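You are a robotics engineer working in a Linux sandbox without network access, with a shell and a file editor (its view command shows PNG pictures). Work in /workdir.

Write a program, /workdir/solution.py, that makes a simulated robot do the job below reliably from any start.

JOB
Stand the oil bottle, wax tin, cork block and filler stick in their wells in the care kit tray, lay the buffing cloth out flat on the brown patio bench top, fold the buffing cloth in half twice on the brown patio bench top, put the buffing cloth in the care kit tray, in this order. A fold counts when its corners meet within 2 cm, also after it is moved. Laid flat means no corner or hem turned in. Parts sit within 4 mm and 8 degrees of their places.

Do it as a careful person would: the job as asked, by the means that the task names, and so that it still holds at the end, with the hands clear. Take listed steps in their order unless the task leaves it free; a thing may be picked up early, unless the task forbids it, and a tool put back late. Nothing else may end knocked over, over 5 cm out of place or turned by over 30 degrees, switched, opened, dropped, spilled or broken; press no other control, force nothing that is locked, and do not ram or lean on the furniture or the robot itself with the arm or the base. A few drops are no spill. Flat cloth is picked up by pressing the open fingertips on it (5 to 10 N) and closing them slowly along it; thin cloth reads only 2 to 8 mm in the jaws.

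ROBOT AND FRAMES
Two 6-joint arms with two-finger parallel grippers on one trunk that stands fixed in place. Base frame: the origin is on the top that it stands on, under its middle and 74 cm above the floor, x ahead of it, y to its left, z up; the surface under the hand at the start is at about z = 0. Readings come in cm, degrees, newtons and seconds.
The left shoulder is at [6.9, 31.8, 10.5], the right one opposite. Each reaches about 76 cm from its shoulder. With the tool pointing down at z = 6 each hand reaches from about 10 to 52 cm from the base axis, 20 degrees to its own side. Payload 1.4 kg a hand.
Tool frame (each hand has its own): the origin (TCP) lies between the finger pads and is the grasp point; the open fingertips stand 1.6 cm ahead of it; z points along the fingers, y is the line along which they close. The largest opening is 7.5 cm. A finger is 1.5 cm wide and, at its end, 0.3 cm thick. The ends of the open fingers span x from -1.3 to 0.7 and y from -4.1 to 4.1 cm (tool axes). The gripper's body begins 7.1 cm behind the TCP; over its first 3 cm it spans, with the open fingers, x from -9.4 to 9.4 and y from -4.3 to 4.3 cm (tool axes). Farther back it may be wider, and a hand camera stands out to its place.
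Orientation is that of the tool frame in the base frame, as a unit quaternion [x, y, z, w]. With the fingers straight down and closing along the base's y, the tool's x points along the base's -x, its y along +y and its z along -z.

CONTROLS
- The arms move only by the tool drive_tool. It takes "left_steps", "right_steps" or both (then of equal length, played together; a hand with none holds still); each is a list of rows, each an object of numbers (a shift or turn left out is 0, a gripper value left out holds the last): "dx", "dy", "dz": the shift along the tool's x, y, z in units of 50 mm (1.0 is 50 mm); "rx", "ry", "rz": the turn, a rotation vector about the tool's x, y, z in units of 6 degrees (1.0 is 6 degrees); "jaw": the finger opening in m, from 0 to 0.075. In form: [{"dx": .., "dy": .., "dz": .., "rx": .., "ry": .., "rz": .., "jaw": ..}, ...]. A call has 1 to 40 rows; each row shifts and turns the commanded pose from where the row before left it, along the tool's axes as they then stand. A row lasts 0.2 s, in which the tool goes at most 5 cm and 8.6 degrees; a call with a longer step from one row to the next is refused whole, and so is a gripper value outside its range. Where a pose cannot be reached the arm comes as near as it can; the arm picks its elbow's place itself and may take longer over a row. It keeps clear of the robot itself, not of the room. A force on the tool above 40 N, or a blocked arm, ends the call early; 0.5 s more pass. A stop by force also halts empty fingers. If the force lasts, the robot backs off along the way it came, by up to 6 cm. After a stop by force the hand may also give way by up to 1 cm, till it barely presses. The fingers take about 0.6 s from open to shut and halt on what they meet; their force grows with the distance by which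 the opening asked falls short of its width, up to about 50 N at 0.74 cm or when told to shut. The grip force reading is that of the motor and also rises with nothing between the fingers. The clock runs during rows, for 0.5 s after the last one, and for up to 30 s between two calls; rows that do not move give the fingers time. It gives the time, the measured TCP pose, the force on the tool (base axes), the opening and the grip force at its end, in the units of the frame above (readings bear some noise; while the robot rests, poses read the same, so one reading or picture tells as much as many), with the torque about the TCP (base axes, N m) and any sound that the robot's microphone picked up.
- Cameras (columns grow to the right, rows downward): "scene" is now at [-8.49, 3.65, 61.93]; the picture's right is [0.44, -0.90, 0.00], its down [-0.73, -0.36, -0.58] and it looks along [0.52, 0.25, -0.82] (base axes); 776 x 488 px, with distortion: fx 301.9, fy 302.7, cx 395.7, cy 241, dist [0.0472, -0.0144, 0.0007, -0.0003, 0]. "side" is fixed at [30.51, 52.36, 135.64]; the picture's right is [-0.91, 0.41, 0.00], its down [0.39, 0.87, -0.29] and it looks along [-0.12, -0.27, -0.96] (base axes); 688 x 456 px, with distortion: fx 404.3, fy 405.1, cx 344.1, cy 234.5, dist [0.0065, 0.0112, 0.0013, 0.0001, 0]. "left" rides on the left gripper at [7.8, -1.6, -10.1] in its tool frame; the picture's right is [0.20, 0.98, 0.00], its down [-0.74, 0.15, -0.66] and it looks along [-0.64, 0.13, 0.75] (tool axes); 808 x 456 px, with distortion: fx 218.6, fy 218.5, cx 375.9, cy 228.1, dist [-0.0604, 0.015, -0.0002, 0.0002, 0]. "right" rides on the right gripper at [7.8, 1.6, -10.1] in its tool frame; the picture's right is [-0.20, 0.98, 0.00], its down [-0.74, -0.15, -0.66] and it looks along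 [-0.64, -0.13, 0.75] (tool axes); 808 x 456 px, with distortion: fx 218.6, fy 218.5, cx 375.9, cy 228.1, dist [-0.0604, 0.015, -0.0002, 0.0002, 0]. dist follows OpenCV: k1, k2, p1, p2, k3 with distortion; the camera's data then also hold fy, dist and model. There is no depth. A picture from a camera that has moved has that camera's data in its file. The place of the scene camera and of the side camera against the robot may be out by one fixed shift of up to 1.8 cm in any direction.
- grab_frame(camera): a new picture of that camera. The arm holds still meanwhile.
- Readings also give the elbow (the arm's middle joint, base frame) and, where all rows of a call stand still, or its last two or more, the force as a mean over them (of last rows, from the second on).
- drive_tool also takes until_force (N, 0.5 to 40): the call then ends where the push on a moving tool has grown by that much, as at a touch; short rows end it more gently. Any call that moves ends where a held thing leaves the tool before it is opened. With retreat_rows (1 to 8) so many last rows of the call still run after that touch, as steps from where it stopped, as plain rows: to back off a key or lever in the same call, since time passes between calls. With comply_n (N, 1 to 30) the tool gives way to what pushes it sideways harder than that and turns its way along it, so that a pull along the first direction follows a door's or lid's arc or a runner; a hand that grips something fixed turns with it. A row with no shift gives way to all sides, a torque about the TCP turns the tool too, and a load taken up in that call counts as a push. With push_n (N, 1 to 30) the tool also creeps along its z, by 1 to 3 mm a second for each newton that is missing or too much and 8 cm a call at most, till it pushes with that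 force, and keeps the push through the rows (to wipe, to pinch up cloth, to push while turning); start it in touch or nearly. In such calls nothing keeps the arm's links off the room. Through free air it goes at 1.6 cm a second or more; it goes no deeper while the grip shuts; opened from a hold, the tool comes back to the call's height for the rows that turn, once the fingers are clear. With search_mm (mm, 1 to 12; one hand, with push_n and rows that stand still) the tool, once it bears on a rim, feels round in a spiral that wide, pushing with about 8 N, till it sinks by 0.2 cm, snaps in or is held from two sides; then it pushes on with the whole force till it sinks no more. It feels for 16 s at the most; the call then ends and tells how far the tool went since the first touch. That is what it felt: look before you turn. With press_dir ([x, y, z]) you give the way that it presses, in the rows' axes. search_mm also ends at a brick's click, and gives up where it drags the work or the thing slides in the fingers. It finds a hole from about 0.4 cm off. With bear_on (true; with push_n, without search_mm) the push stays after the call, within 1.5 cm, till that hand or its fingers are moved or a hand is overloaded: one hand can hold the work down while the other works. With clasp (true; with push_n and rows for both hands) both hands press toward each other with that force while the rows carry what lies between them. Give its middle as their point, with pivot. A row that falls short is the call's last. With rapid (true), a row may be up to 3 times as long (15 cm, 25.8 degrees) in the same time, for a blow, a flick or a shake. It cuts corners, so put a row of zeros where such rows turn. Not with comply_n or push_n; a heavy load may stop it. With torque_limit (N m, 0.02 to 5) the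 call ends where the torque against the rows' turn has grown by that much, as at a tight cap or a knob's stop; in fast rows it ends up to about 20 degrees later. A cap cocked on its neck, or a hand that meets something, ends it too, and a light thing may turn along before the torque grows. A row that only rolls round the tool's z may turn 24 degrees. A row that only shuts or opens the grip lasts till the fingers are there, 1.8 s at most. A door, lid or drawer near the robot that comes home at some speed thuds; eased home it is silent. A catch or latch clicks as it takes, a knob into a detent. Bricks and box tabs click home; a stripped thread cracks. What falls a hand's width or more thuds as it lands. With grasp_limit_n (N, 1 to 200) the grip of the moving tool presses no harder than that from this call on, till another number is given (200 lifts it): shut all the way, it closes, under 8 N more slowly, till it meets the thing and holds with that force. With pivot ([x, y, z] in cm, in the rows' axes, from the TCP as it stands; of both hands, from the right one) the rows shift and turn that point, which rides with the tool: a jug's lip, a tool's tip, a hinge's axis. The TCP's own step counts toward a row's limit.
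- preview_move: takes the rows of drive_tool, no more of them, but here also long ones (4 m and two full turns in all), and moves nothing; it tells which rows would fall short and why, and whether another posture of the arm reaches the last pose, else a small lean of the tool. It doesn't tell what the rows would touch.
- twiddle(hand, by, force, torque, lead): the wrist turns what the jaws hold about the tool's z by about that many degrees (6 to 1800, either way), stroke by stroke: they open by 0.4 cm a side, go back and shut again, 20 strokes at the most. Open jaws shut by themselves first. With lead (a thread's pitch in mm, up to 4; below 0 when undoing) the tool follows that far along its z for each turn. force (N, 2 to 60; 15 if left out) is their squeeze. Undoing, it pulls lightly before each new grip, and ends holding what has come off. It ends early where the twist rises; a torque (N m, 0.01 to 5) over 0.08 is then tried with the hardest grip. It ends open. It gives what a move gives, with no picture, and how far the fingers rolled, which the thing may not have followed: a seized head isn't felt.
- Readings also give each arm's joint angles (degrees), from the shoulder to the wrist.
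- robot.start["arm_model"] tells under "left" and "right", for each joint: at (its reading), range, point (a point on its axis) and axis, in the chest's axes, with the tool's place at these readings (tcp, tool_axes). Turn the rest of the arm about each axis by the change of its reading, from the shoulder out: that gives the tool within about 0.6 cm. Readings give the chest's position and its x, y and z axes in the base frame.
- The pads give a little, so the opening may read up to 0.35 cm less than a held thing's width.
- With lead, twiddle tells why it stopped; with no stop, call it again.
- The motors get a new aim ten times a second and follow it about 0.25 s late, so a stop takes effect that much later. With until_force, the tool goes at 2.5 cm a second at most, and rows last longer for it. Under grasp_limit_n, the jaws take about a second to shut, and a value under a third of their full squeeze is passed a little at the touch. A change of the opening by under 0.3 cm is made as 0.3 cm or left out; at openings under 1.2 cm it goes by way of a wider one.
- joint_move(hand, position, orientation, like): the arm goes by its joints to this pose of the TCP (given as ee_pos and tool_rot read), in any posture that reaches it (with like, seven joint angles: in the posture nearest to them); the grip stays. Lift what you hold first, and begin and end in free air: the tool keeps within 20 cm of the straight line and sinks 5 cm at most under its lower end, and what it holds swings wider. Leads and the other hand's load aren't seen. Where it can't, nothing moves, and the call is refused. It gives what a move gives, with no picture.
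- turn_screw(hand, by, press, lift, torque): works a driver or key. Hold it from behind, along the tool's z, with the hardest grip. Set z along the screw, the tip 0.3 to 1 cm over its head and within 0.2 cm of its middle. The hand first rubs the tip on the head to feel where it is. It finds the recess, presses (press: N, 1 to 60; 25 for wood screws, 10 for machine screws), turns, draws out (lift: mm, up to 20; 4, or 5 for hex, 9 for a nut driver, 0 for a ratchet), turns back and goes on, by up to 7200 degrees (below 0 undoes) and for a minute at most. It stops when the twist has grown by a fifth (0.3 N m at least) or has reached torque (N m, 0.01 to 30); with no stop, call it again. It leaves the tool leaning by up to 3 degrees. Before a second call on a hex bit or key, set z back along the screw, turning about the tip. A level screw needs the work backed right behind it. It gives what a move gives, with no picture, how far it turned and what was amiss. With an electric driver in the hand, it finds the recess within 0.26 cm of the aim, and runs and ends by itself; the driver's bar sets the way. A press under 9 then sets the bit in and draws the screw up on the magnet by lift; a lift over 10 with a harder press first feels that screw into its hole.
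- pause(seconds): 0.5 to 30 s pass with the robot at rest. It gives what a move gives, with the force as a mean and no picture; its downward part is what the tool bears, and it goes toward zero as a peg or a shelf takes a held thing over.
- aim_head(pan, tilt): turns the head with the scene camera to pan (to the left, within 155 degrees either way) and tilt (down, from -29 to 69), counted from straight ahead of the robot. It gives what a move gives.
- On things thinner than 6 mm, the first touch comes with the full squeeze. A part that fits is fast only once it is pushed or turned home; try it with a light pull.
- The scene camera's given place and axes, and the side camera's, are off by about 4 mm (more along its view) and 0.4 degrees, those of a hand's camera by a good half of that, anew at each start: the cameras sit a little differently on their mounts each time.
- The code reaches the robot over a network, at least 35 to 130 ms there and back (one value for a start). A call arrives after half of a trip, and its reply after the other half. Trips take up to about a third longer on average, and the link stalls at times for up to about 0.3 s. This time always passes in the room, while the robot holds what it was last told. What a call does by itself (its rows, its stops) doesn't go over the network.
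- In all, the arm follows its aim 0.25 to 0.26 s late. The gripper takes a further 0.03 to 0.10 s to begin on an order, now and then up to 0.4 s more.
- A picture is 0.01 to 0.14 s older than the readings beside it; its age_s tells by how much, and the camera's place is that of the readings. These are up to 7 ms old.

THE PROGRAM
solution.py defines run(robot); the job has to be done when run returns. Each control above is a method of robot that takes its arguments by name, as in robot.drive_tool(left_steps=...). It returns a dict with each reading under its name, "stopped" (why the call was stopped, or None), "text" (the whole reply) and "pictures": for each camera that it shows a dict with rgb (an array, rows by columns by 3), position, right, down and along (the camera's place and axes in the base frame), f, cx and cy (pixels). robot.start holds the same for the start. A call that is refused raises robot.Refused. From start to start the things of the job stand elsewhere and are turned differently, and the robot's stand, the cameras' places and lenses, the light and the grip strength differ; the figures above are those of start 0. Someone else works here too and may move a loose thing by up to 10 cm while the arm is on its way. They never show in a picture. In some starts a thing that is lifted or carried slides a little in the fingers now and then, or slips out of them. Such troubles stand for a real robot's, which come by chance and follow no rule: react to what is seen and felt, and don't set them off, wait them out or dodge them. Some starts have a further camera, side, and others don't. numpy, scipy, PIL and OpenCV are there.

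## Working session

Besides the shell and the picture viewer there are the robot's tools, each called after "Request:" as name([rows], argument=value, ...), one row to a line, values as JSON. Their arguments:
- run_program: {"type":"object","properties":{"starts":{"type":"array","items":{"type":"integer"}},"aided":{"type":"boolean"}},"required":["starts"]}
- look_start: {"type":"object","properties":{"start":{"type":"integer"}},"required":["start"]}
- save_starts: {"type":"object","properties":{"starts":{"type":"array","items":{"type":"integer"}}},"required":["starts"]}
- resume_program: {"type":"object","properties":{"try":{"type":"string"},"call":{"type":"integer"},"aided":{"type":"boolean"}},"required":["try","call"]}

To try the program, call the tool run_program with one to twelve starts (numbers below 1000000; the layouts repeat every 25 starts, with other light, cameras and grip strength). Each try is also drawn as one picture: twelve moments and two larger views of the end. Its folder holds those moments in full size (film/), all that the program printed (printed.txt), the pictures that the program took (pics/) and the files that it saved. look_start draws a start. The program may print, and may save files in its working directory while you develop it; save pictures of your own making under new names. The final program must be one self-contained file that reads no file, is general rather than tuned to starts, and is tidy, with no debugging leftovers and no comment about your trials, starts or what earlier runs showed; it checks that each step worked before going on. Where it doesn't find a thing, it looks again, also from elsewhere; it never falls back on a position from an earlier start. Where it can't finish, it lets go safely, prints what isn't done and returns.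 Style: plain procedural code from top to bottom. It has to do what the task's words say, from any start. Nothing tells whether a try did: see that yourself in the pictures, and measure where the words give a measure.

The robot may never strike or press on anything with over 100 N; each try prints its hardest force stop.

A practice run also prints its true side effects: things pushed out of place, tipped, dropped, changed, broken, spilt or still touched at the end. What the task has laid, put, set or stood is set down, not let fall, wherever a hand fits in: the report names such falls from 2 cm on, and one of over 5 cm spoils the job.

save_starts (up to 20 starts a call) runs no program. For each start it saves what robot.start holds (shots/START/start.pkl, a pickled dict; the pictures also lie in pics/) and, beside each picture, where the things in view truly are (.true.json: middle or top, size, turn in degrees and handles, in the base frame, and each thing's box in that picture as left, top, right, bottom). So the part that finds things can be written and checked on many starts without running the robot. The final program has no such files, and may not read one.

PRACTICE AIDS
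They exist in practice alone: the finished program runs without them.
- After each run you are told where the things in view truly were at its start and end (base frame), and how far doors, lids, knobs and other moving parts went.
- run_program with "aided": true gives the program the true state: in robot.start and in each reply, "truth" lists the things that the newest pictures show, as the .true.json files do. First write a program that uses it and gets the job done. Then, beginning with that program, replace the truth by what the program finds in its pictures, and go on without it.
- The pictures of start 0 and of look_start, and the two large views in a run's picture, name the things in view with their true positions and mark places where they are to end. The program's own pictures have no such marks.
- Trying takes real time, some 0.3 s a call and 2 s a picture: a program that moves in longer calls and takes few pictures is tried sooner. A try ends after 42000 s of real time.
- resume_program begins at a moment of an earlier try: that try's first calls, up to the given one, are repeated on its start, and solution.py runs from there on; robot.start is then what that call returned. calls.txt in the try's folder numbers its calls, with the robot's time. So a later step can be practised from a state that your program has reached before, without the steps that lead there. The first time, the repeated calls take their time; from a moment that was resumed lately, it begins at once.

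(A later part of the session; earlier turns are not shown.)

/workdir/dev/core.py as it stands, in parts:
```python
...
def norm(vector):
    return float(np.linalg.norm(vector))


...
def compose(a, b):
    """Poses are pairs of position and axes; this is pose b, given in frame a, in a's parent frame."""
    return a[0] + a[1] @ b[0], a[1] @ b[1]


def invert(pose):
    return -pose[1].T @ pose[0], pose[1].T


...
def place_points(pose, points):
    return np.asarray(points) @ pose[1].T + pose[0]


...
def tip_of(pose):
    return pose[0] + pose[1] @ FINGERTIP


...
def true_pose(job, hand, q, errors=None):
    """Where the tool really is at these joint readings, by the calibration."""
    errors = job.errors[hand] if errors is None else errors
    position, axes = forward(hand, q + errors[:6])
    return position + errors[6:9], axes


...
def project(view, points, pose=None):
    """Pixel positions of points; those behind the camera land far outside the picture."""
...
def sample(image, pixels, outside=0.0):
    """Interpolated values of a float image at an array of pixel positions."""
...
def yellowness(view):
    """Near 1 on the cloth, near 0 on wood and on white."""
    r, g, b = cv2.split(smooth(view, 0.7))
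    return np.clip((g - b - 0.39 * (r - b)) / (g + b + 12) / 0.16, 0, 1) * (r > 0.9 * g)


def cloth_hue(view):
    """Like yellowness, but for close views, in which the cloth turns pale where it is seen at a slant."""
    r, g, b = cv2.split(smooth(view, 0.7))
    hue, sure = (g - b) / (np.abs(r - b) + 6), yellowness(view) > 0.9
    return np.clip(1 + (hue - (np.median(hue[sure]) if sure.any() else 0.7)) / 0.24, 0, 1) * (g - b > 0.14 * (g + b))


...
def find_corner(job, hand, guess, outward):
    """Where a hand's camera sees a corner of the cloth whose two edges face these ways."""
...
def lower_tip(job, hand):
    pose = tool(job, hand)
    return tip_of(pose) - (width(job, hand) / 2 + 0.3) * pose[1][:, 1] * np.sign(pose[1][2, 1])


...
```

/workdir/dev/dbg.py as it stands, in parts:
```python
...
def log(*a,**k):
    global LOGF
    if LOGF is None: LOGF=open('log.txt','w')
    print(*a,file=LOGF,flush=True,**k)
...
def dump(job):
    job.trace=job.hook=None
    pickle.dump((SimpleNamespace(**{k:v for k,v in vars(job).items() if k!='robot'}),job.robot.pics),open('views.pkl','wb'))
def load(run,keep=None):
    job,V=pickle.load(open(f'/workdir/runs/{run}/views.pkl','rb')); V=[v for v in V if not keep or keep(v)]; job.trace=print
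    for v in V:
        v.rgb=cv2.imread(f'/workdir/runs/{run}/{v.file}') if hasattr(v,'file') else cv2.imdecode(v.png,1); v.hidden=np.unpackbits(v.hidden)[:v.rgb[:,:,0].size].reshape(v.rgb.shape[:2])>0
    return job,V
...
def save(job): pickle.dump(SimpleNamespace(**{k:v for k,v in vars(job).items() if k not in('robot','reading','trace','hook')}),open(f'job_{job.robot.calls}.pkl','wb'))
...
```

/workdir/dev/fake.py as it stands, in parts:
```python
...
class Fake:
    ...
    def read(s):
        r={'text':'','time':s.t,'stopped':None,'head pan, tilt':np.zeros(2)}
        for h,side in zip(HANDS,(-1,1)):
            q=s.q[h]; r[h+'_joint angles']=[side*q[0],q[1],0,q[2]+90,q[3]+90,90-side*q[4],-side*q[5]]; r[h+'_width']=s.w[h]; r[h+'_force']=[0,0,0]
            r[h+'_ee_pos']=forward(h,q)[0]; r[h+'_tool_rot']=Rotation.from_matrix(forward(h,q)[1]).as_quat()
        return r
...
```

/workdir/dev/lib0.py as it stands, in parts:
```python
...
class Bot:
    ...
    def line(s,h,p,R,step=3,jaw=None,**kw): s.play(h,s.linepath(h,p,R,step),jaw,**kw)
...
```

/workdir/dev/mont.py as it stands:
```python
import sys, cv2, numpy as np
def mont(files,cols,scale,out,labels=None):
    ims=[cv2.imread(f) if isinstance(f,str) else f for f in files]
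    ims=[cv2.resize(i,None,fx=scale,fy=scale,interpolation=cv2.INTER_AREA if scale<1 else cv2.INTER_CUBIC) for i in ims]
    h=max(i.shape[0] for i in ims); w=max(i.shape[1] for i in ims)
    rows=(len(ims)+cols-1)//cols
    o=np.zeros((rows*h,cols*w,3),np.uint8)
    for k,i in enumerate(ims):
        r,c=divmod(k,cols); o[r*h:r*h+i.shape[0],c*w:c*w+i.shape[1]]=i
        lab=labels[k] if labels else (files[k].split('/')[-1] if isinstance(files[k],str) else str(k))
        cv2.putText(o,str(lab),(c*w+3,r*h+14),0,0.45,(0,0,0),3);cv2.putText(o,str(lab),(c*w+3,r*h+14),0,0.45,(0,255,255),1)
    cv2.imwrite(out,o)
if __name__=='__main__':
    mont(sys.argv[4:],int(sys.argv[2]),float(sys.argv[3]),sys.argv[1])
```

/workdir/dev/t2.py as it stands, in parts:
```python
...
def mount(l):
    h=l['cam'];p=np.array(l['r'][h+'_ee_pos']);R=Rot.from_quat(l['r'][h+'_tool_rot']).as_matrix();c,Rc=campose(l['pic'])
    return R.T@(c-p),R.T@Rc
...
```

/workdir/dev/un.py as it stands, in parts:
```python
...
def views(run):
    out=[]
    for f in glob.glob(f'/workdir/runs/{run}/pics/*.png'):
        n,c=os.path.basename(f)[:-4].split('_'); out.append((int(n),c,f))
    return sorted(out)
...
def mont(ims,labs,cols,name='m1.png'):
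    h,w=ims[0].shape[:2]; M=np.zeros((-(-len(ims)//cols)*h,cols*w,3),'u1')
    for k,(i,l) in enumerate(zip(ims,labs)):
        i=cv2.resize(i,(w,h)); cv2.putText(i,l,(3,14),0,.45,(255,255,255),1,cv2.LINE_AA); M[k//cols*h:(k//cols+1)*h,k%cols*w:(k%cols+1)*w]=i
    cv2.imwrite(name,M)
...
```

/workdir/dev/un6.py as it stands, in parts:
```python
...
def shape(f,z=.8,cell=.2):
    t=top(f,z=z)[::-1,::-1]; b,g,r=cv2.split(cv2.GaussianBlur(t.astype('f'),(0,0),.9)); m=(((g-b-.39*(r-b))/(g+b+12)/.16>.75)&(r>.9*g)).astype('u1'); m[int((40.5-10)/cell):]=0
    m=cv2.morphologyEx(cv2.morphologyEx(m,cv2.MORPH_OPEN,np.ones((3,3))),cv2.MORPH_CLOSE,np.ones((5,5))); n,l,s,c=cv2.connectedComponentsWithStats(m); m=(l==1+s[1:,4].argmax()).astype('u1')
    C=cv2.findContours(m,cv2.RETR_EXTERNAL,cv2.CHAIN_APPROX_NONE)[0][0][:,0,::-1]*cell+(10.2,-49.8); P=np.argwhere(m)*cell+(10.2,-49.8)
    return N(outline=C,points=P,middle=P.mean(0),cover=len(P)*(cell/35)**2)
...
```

```bash
cd /workdir/dev; cat show.py; grep -n -A14 "^  overhang" ../runs/216_start205/log.txt | cut -c1-230 | head -40; sed -n 1,140p src/40_motion.py
```

```text
"""show.py run[,run] [tagfilter] : top views of the logged scene/side pictures"""
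import sys; sys.path.insert(0,'/workdir/dev')
from dbg import *
from mont import mont
import glob
def top(v,xs=(5,65),ys=(-58,12),cell=.22,z=0.2):
    G=grid_points(xs,ys,cell,z)[::-1,::-1]; im=sample(v.rgb.astype(np.float32),project(v,G)).astype(np.uint8)[:,:,::-1].copy()
    t=v.truth.get('buffing cloth')
    if t:
        for k,p in enumerate(t['own_corners']):
            p=on_plane(v,project(v,np.array(p,float)),z); c=(int((G[0,0,1]-p[1])/cell),int((G[0,0,0]-p[0])/cell)); cv2.circle(im,c,2,(0,0,255),-1); cv2.putText(im,str(k),(c[0]+3,c[1]),0,.4,(255,0,0),1)
    for h,p in getattr(v,'spots',{}).items():
        a,b=[tip_of(p)+s*2*p[1][:,1] for s in (1,-1)]; cv2.line(im,*[(int((G[0,0,1]-q[1])/cell),int((G[0,0,0]-q[0])/cell)) for q in (a,b)],(0,160,0) if h=='left' else (255,0,255),2)
    return im
if __name__=='__main__':
    ims=[];lab=[]; tags=sys.argv[2].split(',') if len(sys.argv)>2 else None
    for d in sorted(sum([glob.glob(f'/workdir/runs/{r}*') for r in sys.argv[1].split(',')],[])):
        run=d.split('/')[-1]; job,V=load(run,lambda v:v.tag)
        for v in V:
            if v.tag and (not tags or any(v.tag.startswith(t) for t in tags)):
                if v.cam=='side': v.pose=v.given[0]+job.scene_error[:3],v.given[1]
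                ims.append(top(v) if v.cam not in HANDS else cv2.resize(v.rgb[20:340,170:580,::-1],(319,273))); lab.append(run[9:]+' '+v.tag)
    mont(ims,int(sys.argv[3]) if len(sys.argv)>3 else min(5,len(ims)),float(sys.argv[4]) if len(sys.argv)>4 else 1,'/workdir/dev/m1.png',lab)
234:  overhang 2.42
235-  call 344
236-# shut   B [ 57.5 -29.7   0.2] rel [0.1 0.1 0.2] [-34.4   3.9   1.8] [-34.4   2.8   1.2] MAX 34.7 | held-tip [-3.6 -1.2  0.7] [-3.6 -2.3  0.1] z 1.3 w [4.52, 0.24] 
237-    edge 13    edge 10    edge 13    edge 10  corner left [-0.42  0.07]
238-  press {'left': 6.0} (array([-0.2,  0.1,  0.6]), [1.3, -3.4, 10.9])
239-  call 353
240-# lshut  B [ 56.9 -29.1   0.3] rel [0.1 0.1 0.1] [-33.9   3.4   1.7] [-33.9   2.2   1.1] MAX 34.2 | held-tip [-3.5 -1.2  0.7] [-3.5 -2.4  0.1] z 1.3 w [0.28, 0.24] 
241-  call 356
242-# arc    B [ 53.7 -29.8   0.3] rel [0.1 0.2 0.1] [-16.5   4.6  13.5] [-17.9   4.2  14.3] MAX 23.3 | held-tip [ 0.1 -0.6  2.9] [-1.3 -1.   3.7] z 10.9 w [0.24, 0.24] 
243-    edge 13    edge 0    edge 13    edge 13  corner left [ 0.69 -0.2 ]
244-    edge 13    edge 4    edge 13    edge 13  corner right [-2.33  0.1 ]
245-  call 361
246-# arc    B [ 53.7 -29.8   0.3] rel [0.1 0.2 0.1] [-3.5  3.9  7.5] [-3.9  4.1  9.3] MAX 10.9 | held-tip [ 1.6 -0.5  1.5] [ 1.2 -0.3  3.3] z 6.3 w [0.24, 0.24] 
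247-    edge 13    edge 13    edge 13    edge 13  corner left [-0.28  0.28]
248-    edge 13    edge 13    edge 13    edge 13  corner right [0.75 0.42]
--
374:  overhang 2.65
375-  call 601
376-# shut   B [ 59.1 -29.1   0.1] rel [-0.8  0.5  1. ] [-35.5   0.5   1.9] [-35.2   0.8   1.5] MAX 35.6 | held-tip [-3.5 -2.8  0.4] [-3.2 -2.5 -0. ] z 1.6 w [4.52, 0.24] 
377-    edge 13    edge 9    edge 13    edge 9  corner left [-0.75  0.22]
378-  press {'left': 6.0} (array([-0.4,  0.1,  0.6]), [1.1, -5.0, 13.1])
379-  call 610
380-# lshut  B [ 58.4 -28.5   0.2] rel [-0.9  0.5  0.9] [-34.9   0.    2. ] [-34.6   0.2   1.5] MAX 35.0 | held-tip [-3.5 -2.7  0.6] [-3.2 -2.5  0.1] z 1.6 w [0.28, 0.24] 
381-  call 613
382-# arc    B [ 55.1 -29.7   0.1] rel [-0.9  0.4  1. ] [-17.9   2.9  14.9] [-18.7   3.5  14.8] MAX 24.1 | held-tip [-0.6 -1.7  4. ] [-1.4 -1.1  3.9] z 11.0 w [0.24, 0.24] 
383-    edge 13    edge 0    edge 13    edge 13  corner left [ 0.28 -0.56]
384-    edge 13    edge 6    edge 13    edge 13  corner right [-2.27  1.21]
385-  call 618
386-# arc    B [ 55.1 -29.7   0.1] rel [-0.9  0.4  1. ] [-4.5  2.4  9.9] [-4.9  3.2 10.2] MAX 11.8 | held-tip [ 1.4 -1.   3.5] [ 1.  -0.2  3.8] z 6.5 w [0.24, 0.24] 
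387-    edge 13    edge 13    edge 13    edge 13  corner left [-0.34  0.13]
388-    edge 13    edge 13    edge 13    edge 13  corner right [1.01 0.28]
# --------------------------------------------------------------------------- moving


class Trouble(Exception):
    """A step didn't go as planned; its text says how."""


def read_pose(reading, hand):
    return np.array(reading[hand + "_ee_pos"], float), Rotation.from_quat(reading[hand + "_tool_rot"]).as_matrix()


def note(job, reading):
    """Keep the readings of a reply."""
    job.reading = reading
    for hand, side in zip(HANDS, (-1, 1)):
        j = reading[hand + "_joint angles"]
        job.q[hand] = np.array([side * j[0], j[1], j[3] - 90, j[4] - 90, -side * (j[5] - 90), -side * j[6]])


def tool(job, hand):
    return true_pose(job, hand, job.q[hand])


def width(job, hand):
    return job.reading[hand + "_width"]


def reachable(job, hand, pose):
    return joints_for(job, hand, pose) is not None


def row_between(a, b):
    shift, turn = a[1].T @ (b[0] - a[0]) / 5, rotvec(a[1].T @ b[1]) / 6
    return dict(zip(("dx", "dy", "dz", "rx", "ry", "rz"), np.r_[shift, turn].round(6).tolist()))


def steps_between(a, b, step, turn):
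    return max(norm(b[0] - a[0]) / step, norm(rotvec(a[1].T @ b[1])) / turn)


def drive(job, rows, **options):
    """Play rows; gives why the call was stopped or fell short, and then the arms are commanded to where they are."""
    try:
        note(job, job.robot.drive_tool(**{hand + "_steps": steps for hand, steps in rows.items()}, **options))
    except job.robot.Refused as refusal:
        raise Trouble(refusal)
    problem = job.reading["stopped"] or next((line for line in job.reading["text"].splitlines() if "out of reach" in line), None)
    if problem:
        job.command.update({hand: read_pose(job.reading, hand) for hand in (HANDS if job.reading["stopped"] else rows)})
    return problem


def send(job, commands, jaws=None, **options):
    """Play equally long lists of commanded poses, splitting the steps that are too long for a row.

    jaws gives a hand's opening, or a list of openings for its steps. Cloth that shifts between the fingers
    stops a call as a lost thing does; then the rest is played on, as it is after a row that only just falls short.
    """
    count, openings = len(next(iter(commands.values()))), {hand: np.atleast_1d(opening) for hand, opening in (jaws or {}).items()}
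    poses, hands, done, stops = {hand: commands.get(hand, [job.command[hand]] * count) for hand in HANDS}, list(commands), 0, 0
    while done < count:
        rows, steps, last = {hand: [] for hand in hands}, [], dict(job.command)
        for k in range(done, count):
            pieces = 1 + int(max(steps_between(last[hand], poses[hand][k], 4.8, 8.3) for hand in hands))
            if len(steps) + pieces > 40 and steps:
                break
            steps += [k] * pieces
            for hand in hands:
                between = [blend(last[hand], poses[hand][k], piece / pieces) for piece in range(pieces + 1)]
                rows[hand] += [row_between(a, b) for a, b in zip(between, between[1:])]
                last[hand] = poses[hand][k]
                if hand in openings and (k < len(openings[hand]) or stops and k == done):
                    rows[hand][-pieces]["jaw"] = min(float(openings[hand][min(k, len(openings[hand]) - 1)]), 7.5) / 100
        previous, job.command, done = job.command, last, steps[-1] + 1
        try:
            problem = drive(job, rows, **options)
        except Trouble:
            job.command = previous
            raise
        if problem:
            row = re.search(r"row (\d+).*(held thing left|short by [01]\.\d cm and \d\.\d degrees)", problem)
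            if not row or not job.on_cloth or stops > 8:
                raise Trouble(problem)
            hands, done, stops = HANDS, steps[min(int(row[1]), len(steps)) - 1] + ("short" in row[2]), stops + 1


def give(hand, q, force):
    """How far the soft joints give way when the fingertips bear down with a force."""
    tips = [tip_of(forward(hand, q + 0.1 * step))[2] for step in np.r_[np.zeros((1, 6)), np.eye(6)]]
    return np.degrees(force * np.degrees((np.array(tips[1:]) - tips[0]) / 0.1) / 100 / STIFFNESS)


def keeps_apart(job, paths):
    """Whether the arms keep their berth along these paths, or at least come no nearer than they are."""
    least = min(job.berth, arm_gap(job, job.q) - 0.3)
    return all(arm_gap(job, {**job.q, **dict(zip(paths, step))}) > least for step in zip(*paths.values()))


def follow(job, paths, jaws=None, forces=None, **options):
    """Take the joints through equally long paths, each command leading by the joint's friction.

    forces tells for each hand and step how hard the fingertips are to bear down.
    """
    if not keeps_apart(job, paths):
        raise Trouble("the arms would meet")
    commands = {}
    for hand, path in paths.items():
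        previous, commanded = job.q[hand], inverse(hand, job.command[hand])
        lead = 0 if commanded is None else np.clip(commanded - previous, -FRICTION_LAG, FRICTION_LAG)
        commands[hand] = []
        for k, q in enumerate(path):
            aim = q - give(hand, q, forces[hand][k]) if forces else q
            moves = np.abs(aim - previous) > 0.04
            lead, previous = np.where(moves, np.sign(aim - previous) * FRICTION_LAG, lead), np.where(moves, aim, previous)
            commands[hand].append(forward(hand, aim + lead))
    send(job, commands, jaws, **options)


def learn_drift(job, hand, q, share=0.25):
    """After a free move to these joint angles, correct what the arm is believed to be commanded to."""
    wanted, reached = forward(hand, q), forward(hand, job.q[hand])
    miss = np.r_[reached[0] - wanted[0], rotvec(reached[1] @ wanted[1].T)]
    job.command[hand] = nudge(job.command[hand], miss * max(share, 0.8 * (norm(miss[:3]) > 0.6)))
    return norm(miss[:3])


def eased(length):
    """Shares of a way of so many full steps, with shorter steps at both ends."""
    speeds = np.r_[0.35, 0.7, np.ones(max(0, math.ceil(length - 1.8))), 0.6, 0.3] if length > 1 else np.ones(2)
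    return np.cumsum(speeds) / speeds.sum()


def must_reach(job, hand, pose):
    q = joints_for(job, hand, pose, -8)
    if q is None:
        raise Trouble(f"the {hand} hand can't reach {pose[0].round(1)}")
    return np.clip(q, JOINT_LOW, JOINT_HIGH)


def glide(job, routes, step=2.5, jaws=None):
```

```bash
cd /workdir/dev; cat > la.py <<'EOF'
from show import *
import re
rows=[]
for d in sorted(glob.glob('/workdir/runs/21[567]_*')):
    run=d.split('/')[-1]
    if not os.path.exists(d+'/views.pkl'): continue
    job,V=load(run,lambda v:False); job,A=pickle.load(open(d+'/views.pkl','rb'))
    ends=[k for k,v in enumerate(A) if v.tag=='end']
    for e in ends:
        C=np.array(A[e].truth['buffing cloth']['own_corners']); M=np.linalg.norm(C[:,None]-C,axis=-1).max()
        if M>4: continue
        arcs=[k for k in range(e) if A[k].tag=='arc' and A[k].cam=='right'][-3:]; sw=[k for k in range(e) if A[k].tag=='swept' and A[k].cam=='right'][-1]
        larcs=[k for k in range(e) if A[k].tag=='arc' and A[k].cam=='left'][-3:]
        vs=[A[k] for k in (*arcs,sw,e,*larcs)]
        for v in vs:
            v.rgb=cv2.imread(f'{d}/{v.file}'); v.hidden=np.unpackbits(v.hidden)[:v.rgb[:,:,0].size].reshape(v.rgb.shape[:2])>0
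        jobs=[pickle.load(open(f'{d}/job_{v.call}.pkl','rb')) for v in vs[:5]]
        rows.append((M,run,vs,jobs))
rows.sort(key=lambda r:r[0]); pickle.dump(rows,open('la.pkl','wb'))
EOF
python3 la.py; cat > la2.py <<'EOF'
from show import *
import un
rows=pickle.load(open('la.pkl','rb')); I=[];L=[]
for M,run,vs,jobs in rows[:3]+rows[-7:]:
    for v in vs[1:5]:
        im=v.rgb[...,::-1].copy()
        for p in project(v,np.array(v.truth['buffing cloth']['own_corners'],float)): cv2.circle(im,(int(p[0]),int(p[1])),2,(0,0,255),-1)
        I.append(cv2.resize(im[40:400,190:590],(240,216),interpolation=cv2.INTER_AREA)); L.append(f'{run[9:]} {M:.1f} {v.tag}')
un.mont(I,L,8)
EOF
python3 la2.py
```

```text
(no output)
```

View /workdir/dev/m1.png

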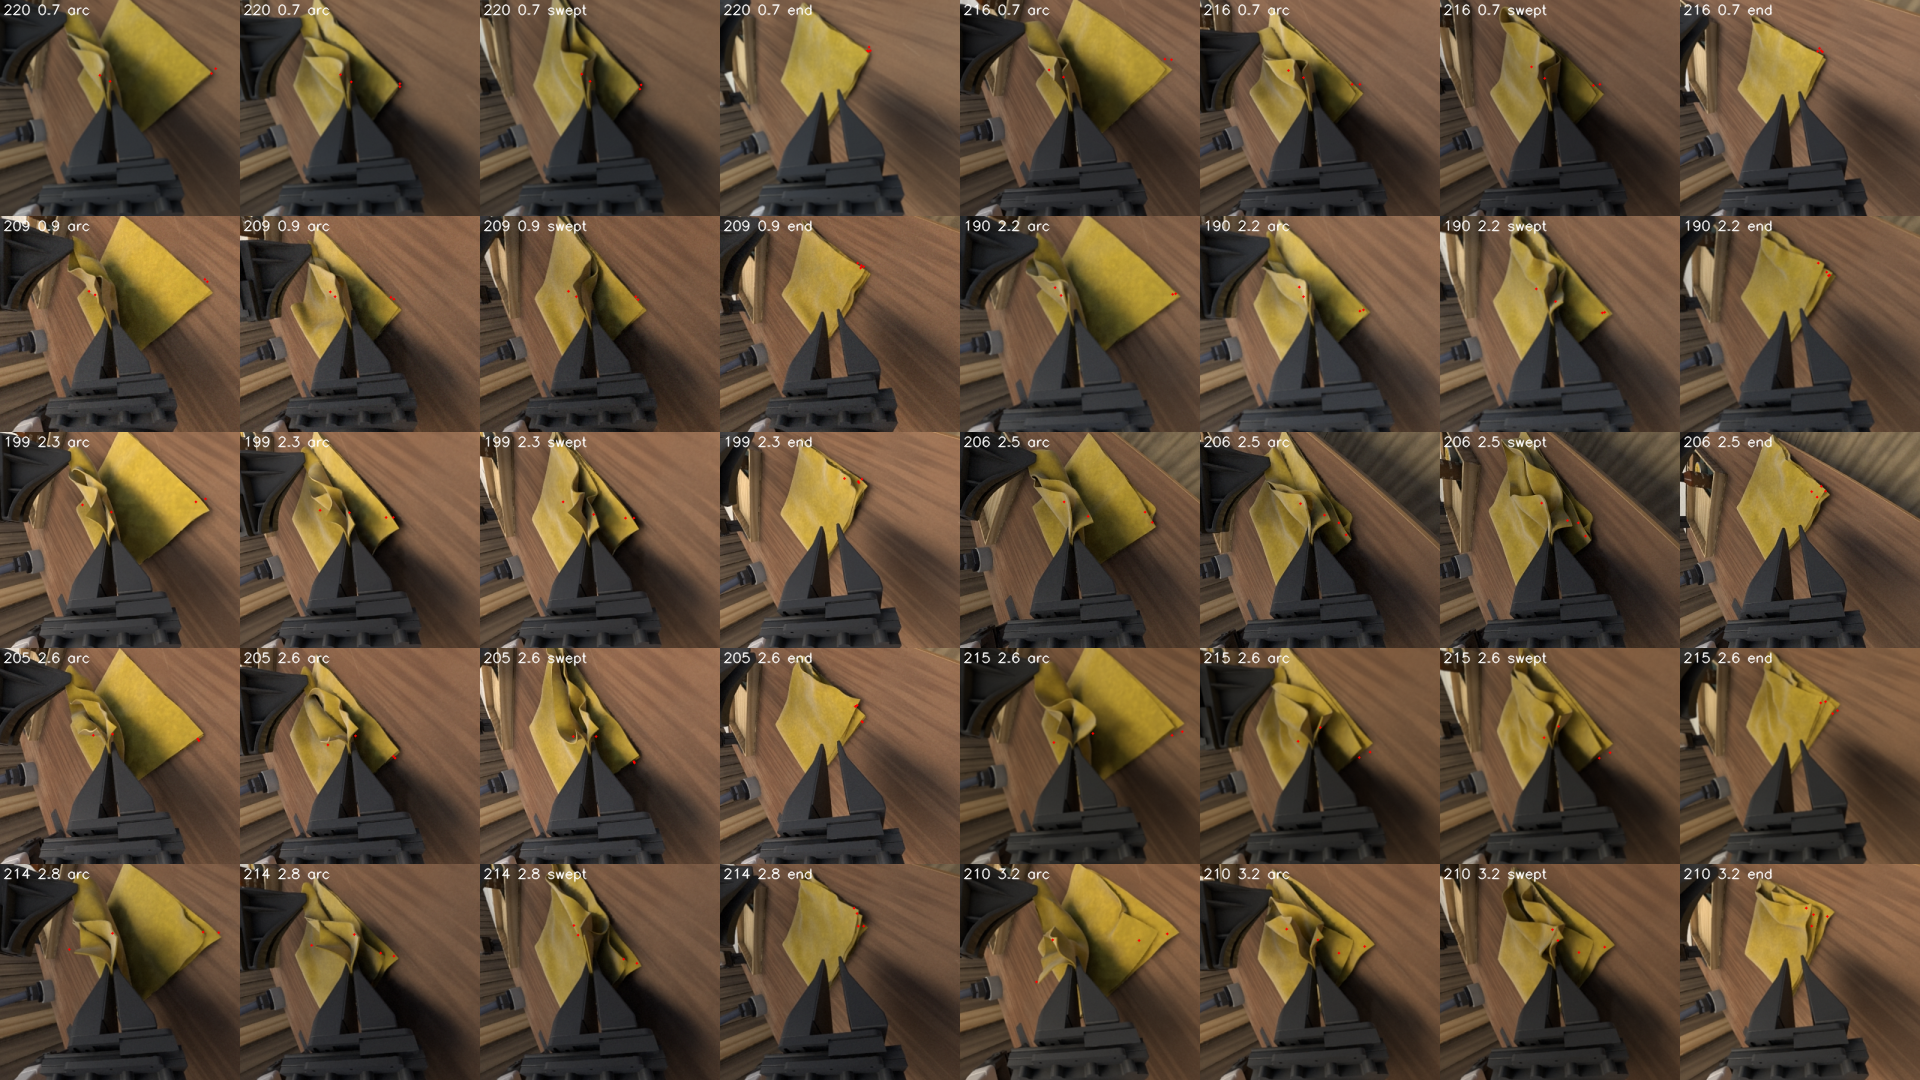

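```bash
cd /workdir/dev; cat > la3.py <<'EOF'
from show import *
np.set_printoptions(precision=1,suppress=True,linewidth=250,sign=' ',floatmode='fixed')
rows=pickle.load(open('la.pkl','rb')); X=[]
for M,run,vs,jobs in rows:
    job=jobs[2]; job.trace=lambda *a,**k:None; o=job.order
    T=[np.array(v.truth['buffing cloth']['own_corners'],float)[o] for v in vs]
    along,across=np.array([1.,0,0]),np.array([0,1.,0]); F=[]
    for k in(1,2,3):
        core.look=lambda job,h:vs[k]
        c=find_corner(job,'right',T[k][0],(along,-across)); F.append(find_corner(job,'right',c,(along,-across)))
    tips=[tip_of(true_pose(job,'right',v.q)) for v in vs[:4]]; ltip=tip_of(true_pose(job,'left',vs[2].arms['left']))
    L=open(f'/workdir/runs/{run}/log.txt').read(); ov=float(re.findall(r'  overhang (\S+)',L[:L.index(f'  call {vs[2].call}\n')])[-1])
    e=T[4]; low=np.array([e[:2,0].max(),e[:2,1].min(),0]); up=e[2:].mean(0)-e[:2].mean(0)
    print(run[9:],'%.1f'%M,'ov %.1f'%ov,'tip-found2',(tips[2]-F[0])[:2]+(ov,-3.4),'tip-found3',(tips[2]-F[1])[:2]+(ov,-3.4),'swept',(tips[3]-F[2])[:2]+(ov,-3.4),'up',up,'up-outer',(e[2:].mean(0)-low)[:2],'L-R',(ltip-tips[2])[:2],'found2-true',(F[0]-T[1][:2].mean(0))[:2],'found3-true',(F[1]-T[2][:2].mean(0))[:2])
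    X.append(np.r_[(tips[2]-F[0])[:2]+(ov,-3.4),(tips[2]-F[1])[:2]+(ov,-3.4),ov,(ltip-tips[2])[:2],up,(e[2:].mean(0)-low)[:2]])
X=np.array(X); np.set_printoptions(precision=2); print('m',X.mean(0)); print('s',X.std(0)); print(np.corrcoef(X.T)[7:,:7]); np.save('la.npy',X)
EOF
python3 la3.py
```

```text
220 0.7 ov 3.2 tip-found2 [-0.0 -0.2] tip-found3 [-0.2 -0.2] swept [-0.2 -0.0] up [-0.1 -0.4  0.3] up-outer [-0.4 -0.4] L-R [  2.5  13.1] found2-true [ 0.1  0.3] found3-true [ 0.0  0.3]
216 0.7 ov 2.9 tip-found2 [ 0.2  0.1] tip-found3 [-0.3  0.4] swept [-0.3  0.5] up [ 0.2 -0.3  0.3] up-outer [ 0.2 -0.2] L-R [  0.1  13.7] found2-true [-0.5 -1.0] found3-true [-0.1 -1.0]
209 0.9 ov 3.0 tip-found2 [-0.1  0.2] tip-found3 [-0.4  0.2] swept [-1.0  0.3] up [-0.2  0.4  0.3] up-outer [-0.2  0.5] L-R [  1.3  13.6] found2-true [-0.4 -1.4] found3-true [-0.2 -1.4]
201 0.9 ov 3.2 tip-found2 [ 0.0  0.1] tip-found3 [-0.2  0.0] swept [-0.2  0.1] up [ 0.3 -0.1  0.7] up-outer [ 0.2 -0.1] L-R [  0.7  12.8] found2-true [ 0.0 -1.0] found3-true [ 0.3 -0.9]
198 1.0 ov 3.0 tip-found2 [ 0.1  0.0] tip-found3 [-0.2  0.2] swept [-0.3  0.3] up [ 0.2  0.1  0.4] up-outer [ 0.2  0.2] L-R [  2.3  12.5] found2-true [-0.3  0.0] found3-true [-0.1 -0.2]
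204 1.1 ov 2.8 tip-found2 [-0.3  0.2] tip-found3 [-0.4  0.0] swept [-0.6  0.4] up [ 0.2  0.4  0.5] up-outer [ 0.2  0.4] L-R [  1.4  12.6] found2-true [ 0.1 -0.5] found3-true [ 0.2 -0.4]
202 1.3 ov 3.5 tip-found2 [ 0.1  0.1] tip-found3 [-0.3  0.2] swept [-0.6  0.2] up [-0.6 -0.2  0.6] up-outer [-0.8 -0.2] L-R [  1.5  12.3] found2-true [ 0.4  0.2] found3-true [ 0.7  0.1]
203 1.3 ov 2.5 tip-found2 [-0.2  0.3] tip-found3 [-0.5  0.3] swept [-0.6  0.4] up [ 0.4 -0.9  0.1] up-outer [ 0.4 -0.9] L-R [  1.3  12.6] found2-true [-0.3 -0.4] found3-true [-0.1 -0.5]
212 1.4 ov 2.7 tip-found2 [-0.1  0.1] tip-found3 [-0.4  0.3] swept [-0.4  0.3] up [ 1.1 -0.1  0.4] up-outer [ 1.1 -0.0] L-R [  2.5  13.3] found2-true [-0.2 -0.5] found3-true [ 0.0 -0.7]
207 1.5 ov 2.6 tip-found2 [ 0.1  0.0] tip-found3 [-0.3  0.1] swept [-0.3  0.1] up [ 1.0  0.1  0.5] up-outer [ 0.8  0.2] L-R [  0.5  13.7] found2-true [ 0.1 -0.3] found3-true [ 0.4 -0.4]
200 1.5 ov 3.5 tip-found2 [ 0.3  0.3] tip-found3 [ 0.1  0.5] swept [-0.3  1.0] up [ 0.1  0.7  0.8] up-outer [ 0.0  0.9] L-R [  0.8  13.0] found2-true [-0.3 -0.7] found3-true [-0.2 -0.7]
205 1.6 ov 2.6 tip-found2 [-0.2  0.4] tip-found3 [-0.3  0.4] swept [-0.6  0.5] up [ 0.5  0.4  0.8] up-outer [ 0.1  0.5] L-R [  0.2  12.7] found2-true [ 0.8 -0.9] found3-true [ 0.9 -0.9]
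218 1.7 ov 2.9 tip-found2 [-0.4  0.2] tip-found3 [-0.7  0.3] swept [-0.6  0.6] up [ 0.8 -0.1  1.2] up-outer [ 0.8  0.0] L-R [  1.5  13.2] found2-true [ 0.5 -0.6] found3-true [ 0.8 -0.8]
213 1.8 ov 2.6 tip-found2 [ 0.0  0.3] tip-found3 [-0.2  0.3] swept [-0.2  0.4] up [ 0.6  0.4  0.7] up-outer [ 0.6  0.4] L-R [  0.6  13.1] found2-true [ 0.0 -0.7] found3-true [ 0.2 -0.7]
208 1.8 ov 3.1 tip-found2 [-0.2  0.2] tip-found3 [-0.5  0.3] swept [ 0.7  0.6] up [ 1.1  0.1  0.1] up-outer [ 0.9  0.1] L-R [  2.5  13.5] found2-true [ 1.1 -1.0] found3-true [ 1.4 -1.1]
197 1.9 ov 2.6 tip-found2 [-0.2  0.0] tip-found3 [-0.5 -0.1] swept [-0.5 -0.1] up [ 1.0  0.9  0.1] up-outer [ 0.8  1.1] L-R [  1.5  13.2] found2-true [ 1.0 -0.3] found3-true [ 1.3 -0.2]
215 1.9 ov 3.0 tip-found2 [-0.2  0.1] tip-found3 [-0.5  0.1] swept [-0.5  0.2] up [ 0.2  1.2  1.2] up-outer [-0.1  1.3] L-R [  1.6  12.9] found2-true [ 1.0  0.3] found3-true [ 1.3  0.3]
190 2.2 ov 2.8 tip-found2 [-0.2  0.1] tip-found3 [-0.3  0.1] swept [-0.6  0.3] up [ 0.4  1.1  0.8] up-outer [ 0.4  1.1] L-R [  1.2  13.4] found2-true [ 0.1 -0.7] found3-true [ 0.3 -0.7]
199 2.3 ov 3.2 tip-found2 [-0.2  0.1] tip-found3 [-0.5  0.0] swept [-0.4  0.0] up [-0.2  0.6  1.1] up-outer [-0.5  0.8] L-R [  2.4  13.7] found2-true [ 0.1 -0.9] found3-true [ 0.3 -0.7]
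206 2.5 ov 3.0 tip-found2 [ 0.1  0.1] tip-found3 [-0.2  0.3] swept [-0.2  0.3] up [ 1.4 -1.1  0.5] up-outer [ 1.4 -0.4] L-R [  1.6  12.6] found2-true [ 1.0 -1.1] found3-true [ 1.1 -1.1]
205 2.6 ov 2.4 tip-found2 [-0.1  0.3] tip-found3 [-0.2  0.3] swept [-0.4  0.6] up [ 1.2  2.0  0.1] up-outer [ 1.2  2.1] L-R [  0.4  12.3] found2-true [ 0.8  0.3] found3-true [ 0.9  0.2]
215 2.6 ov 3.1 tip-found2 [-0.3  0.2] tip-found3 [-0.7  0.3] swept [-0.7  0.3] up [ 0.3  2.1  0.5] up-outer [ 0.0  2.2] L-R [  2.3  12.6] found2-true [ 1.2  0.6] found3-true [ 1.5  0.6]
214 2.8 ov 3.1 tip-found2 [ 0.8 -0.1] tip-found3 [ 0.1 -0.2] swept [-0.1  0.2] up [ 1.6  0.6  1.8] up-outer [ 1.4  0.9] L-R [  1.1  13.3] found2-true [ 0.3 -0.8] found3-true [ 0.4 -0.8]
210 3.2 ov 4.1 tip-found2 [-0.2  0.1] tip-found3 [-0.4  0.0] swept [-0.4 -0.0] up [ 0.6  1.5  1.1] up-outer [-0.5  2.2] L-R [  1.1  12.9] found2-true [ 1.9 -1.6] found3-true [ 1.9 -1.6]
m [-0.05  0.14 -0.33  0.17  2.98  1.37 13.03  0.51  0.39  0.61  0.34  0.53]
s [ 0.24  0.13  0.19  0.18  0.37  0.73  0.43  0.54  0.78  0.39  0.59  0.81]
[[ 0.22 -0.04  0.05  0.01 -0.34 -0.09  0.08]
 [-0.18  0.16 -0.19 -0.05  0.12 -0.09 -0.11]
 [ 0.32 -0.14  0.20 -0.30  0.35 -0.11  0.15]
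 [ 0.28  0.01  0.11  0.11 -0.56 -0.09  0.07]
 [-0.13  0.12 -0.14 -0.09  0.23 -0.10 -0.11]]
```

```bash
cd /workdir/dev; sed -i "s/vs=\[A\[k\] for k in (\*arcs,sw,e,\*larcs)\]/pre=[[k for k in range(e) if A[k].tag==t and A[k].cam=='right'][-1] for t in('open','in','deep','shut','lshut')]; vs=[A[k] for k in (*arcs,sw,e,*larcs,*pre)]/; s/for v in vs\[:5\]\]/for v in vs[:5]+vs[8:]]/" la.py; python3 la.py; cat > la2.py <<'EOF'
from show import *
import un
rows=pickle.load(open('la.pkl','rb')); I=[];L=[]; X=np.load('la.npy'); order=np.argsort(X[:,8])
for k in list(order[:4])+list(order[-8:]):
    M,run,vs,jobs=rows[k]
    for v in (vs[10],vs[11],vs[0],vs[1]):
        im=v.rgb[...,::-1].copy(); t=project(v,tip_of(true_pose(jobs[2],'right',v.q))).astype(int)
        I.append(cv2.resize(im[t[1]-85:t[1]+75,t[0]-90:t[0]+90],(240,213),interpolation=cv2.INTER_CUBIC)); L.append(f'{run[9:]} y{X[k,8]:.1f} x{X[k,7]:.1f} {v.tag}')
un.mont(I,L,8)
EOF
python3 la2.py
```

```text
(no output)
```

View /workdir/dev/m1.png

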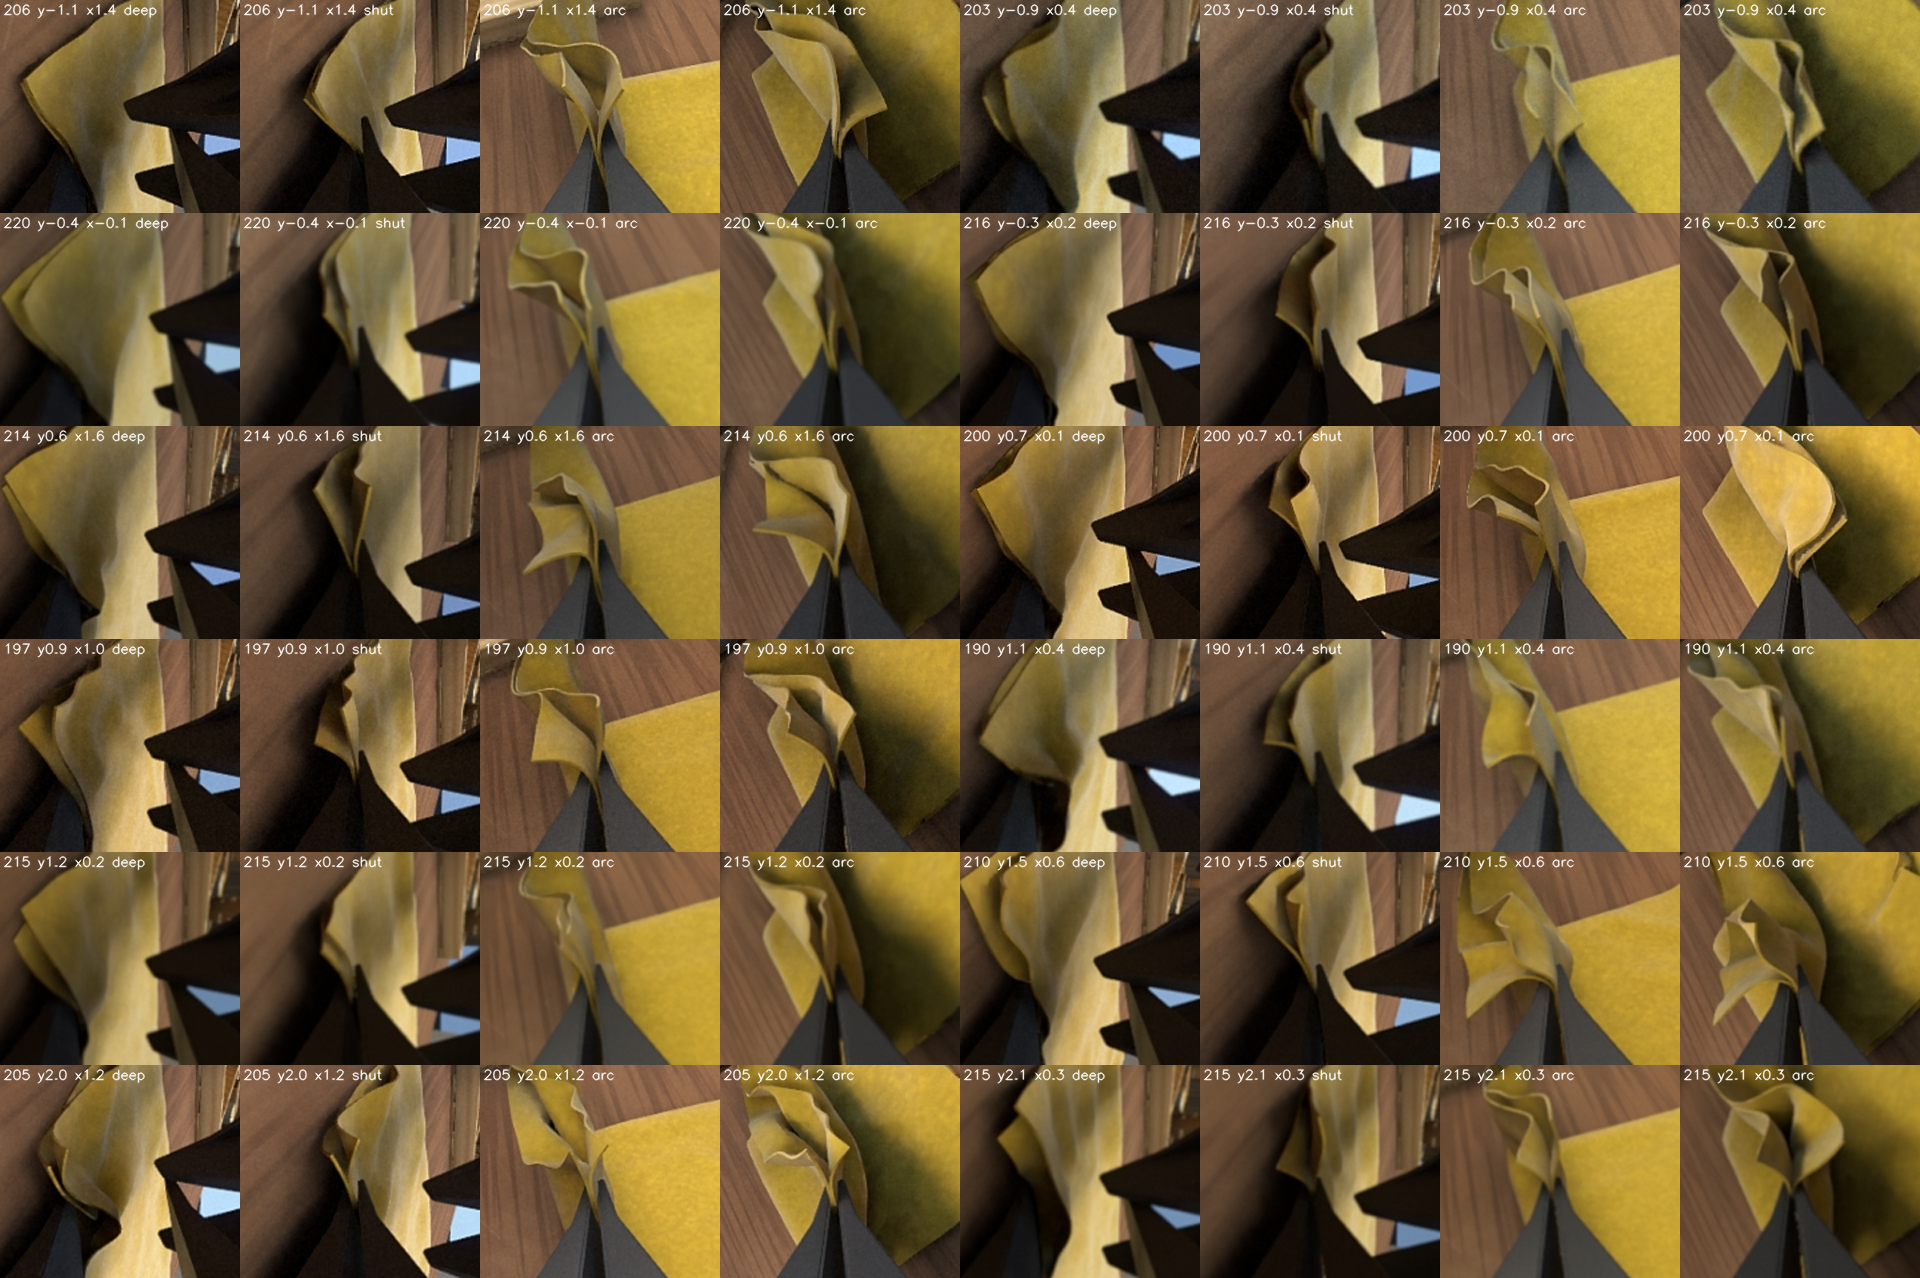

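```bash
cd /workdir/dev; cat > la4.py <<'EOF'
from show import *
import un
np.set_printoptions(precision=1,suppress=True,linewidth=250,sign=' ',floatmode='fixed')
rows=pickle.load(open('la.pkl','rb')); X=np.load('la.npy'); order=np.argsort(X[:,8]); I=[];L=[];Y=[]
for k in order:
    M,run,vs,jobs=rows[k]; job=jobs[2]; job.trace=lambda *a,**k:None; o=[]
    for v in vs[:3]:
        G=np.array([[(.6,y,1.6-d) for y in np.arange(-1.5,1.5,.025)] for d in np.arange(-1,4.5,.025)])
        px=project(v,place_points(compose(v.pose,invert(job.mount['right'])),G))
        im=sample(v.rgb.astype('f'),px)[...,::-1].astype('u1').copy()
        y=sample(yellowness(v),px)[:,35:85].max(1); h=sample(cloth_hue(v),px)[:,35:85].max(1)
        d=-1+.025*np.argmin(np.r_[y>.5,0]); o.append(d); cv2.line(im,(0,int((d+1)*40)),(30,int((d+1)*40)),(0,0,255))
        if v is not vs[2]: I.append(im); L.append(f'{run[9:]} y{X[k,8]:.1f}')
    v=vs[10]; core.look=lambda job,h:v; j=jobs[7]; j.reading=v.reading; j.trace=job.trace; T=np.array(v.truth['buffing cloth']['own_corners'],float)[job.order]
    c=find_corner(j,'right',T[2],(np.array([-1.,0,0]),np.array([0,-1.,0]))); j2=jobs[8]; j2.reading=vs[11].reading
    o+=[(lower_tip(j,'right')-c)[1],(lower_tip(j2,'right')-c)[1]]
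    print(run[9:],X[k,7:9],np.array(o)); Y.append(np.r_[X[k,7:9],X[k,11],o])
un.mont(I,L,16); np.set_printoptions(precision=2); Y=np.array(Y); print(np.corrcoef(Y.T)[:3,3:]); print(Y.mean(0),Y.std(0))
EOF
python3 la4.py
```

```text
206 [ 1.4 -1.1] [ 4.5  3.6  3.5  1.2  2.3]
203 [ 0.4 -0.9] [ 4.5  4.5  4.5  2.4  3.8]
220 [-0.1 -0.4] [ 4.1  3.4  3.4  2.3  3.6]
216 [ 0.2 -0.3] [ 4.5  4.1  3.6  2.2  3.5]
202 [-0.6 -0.2] [ 4.5  4.1  4.5  2.0  3.1]
201 [ 0.3 -0.1] [ 4.5  4.0  3.6  2.4  3.5]
212 [ 1.1 -0.1] [ 4.1  3.5  3.6  2.3  3.5]
218 [ 0.8 -0.1] [ 4.3  3.6  3.6  1.7  3.0]
208 [ 1.1  0.1] [ 4.5  4.4  4.0  2.2  3.2]
198 [ 0.2  0.1] [ 4.2  3.5  3.6  2.2  3.5]
207 [ 1.0  0.1] [ 4.5  3.8  3.4  1.9  3.2]
204 [ 0.2  0.4] [ 4.5  3.5  4.2  2.0  3.2]
205 [ 0.5  0.4] [ 4.5  4.0  4.0  2.2  3.4]
209 [-0.2  0.4] [ 4.0  4.5  4.5  2.4  3.7]
213 [ 0.6  0.4] [ 4.5  4.3  4.1  1.5  2.7]
199 [-0.2  0.6] [ 4.3  4.3  4.5  1.2  2.5]
214 [ 1.6  0.6] [ 4.5  3.4  3.6  2.4  3.4]
200 [ 0.1  0.7] [ 3.9  3.7  3.4  2.1  3.5]
197 [ 1.0  0.9] [ 4.2  2.9  2.6  0.7  1.9]
190 [ 0.4  1.1] [ 3.9  4.5  4.5  2.0  3.3]
215 [ 0.2  1.2] [ 4.5  3.3  3.0  2.2  3.4]
210 [ 0.6  1.5] [ 4.5  3.4  3.2  2.0  3.2]
205 [ 1.2  2.0] [ 3.3  3.0  2.9  0.6  1.8]
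215 [ 0.3  2.1] [ 2.5  2.7  3.6  0.7  1.9]
[[ 0.04 -0.31 -0.47 -0.24 -0.30]
 [-0.61 -0.50 -0.33 -0.49 -0.47]
 [-0.55 -0.53 -0.38 -0.50 -0.49]]
[ 0.51  0.39  0.53  4.22  3.74  3.72  1.86  3.09] [ 0.54  0.78  0.81  0.47  0.51  0.52  0.56  0.57]
```

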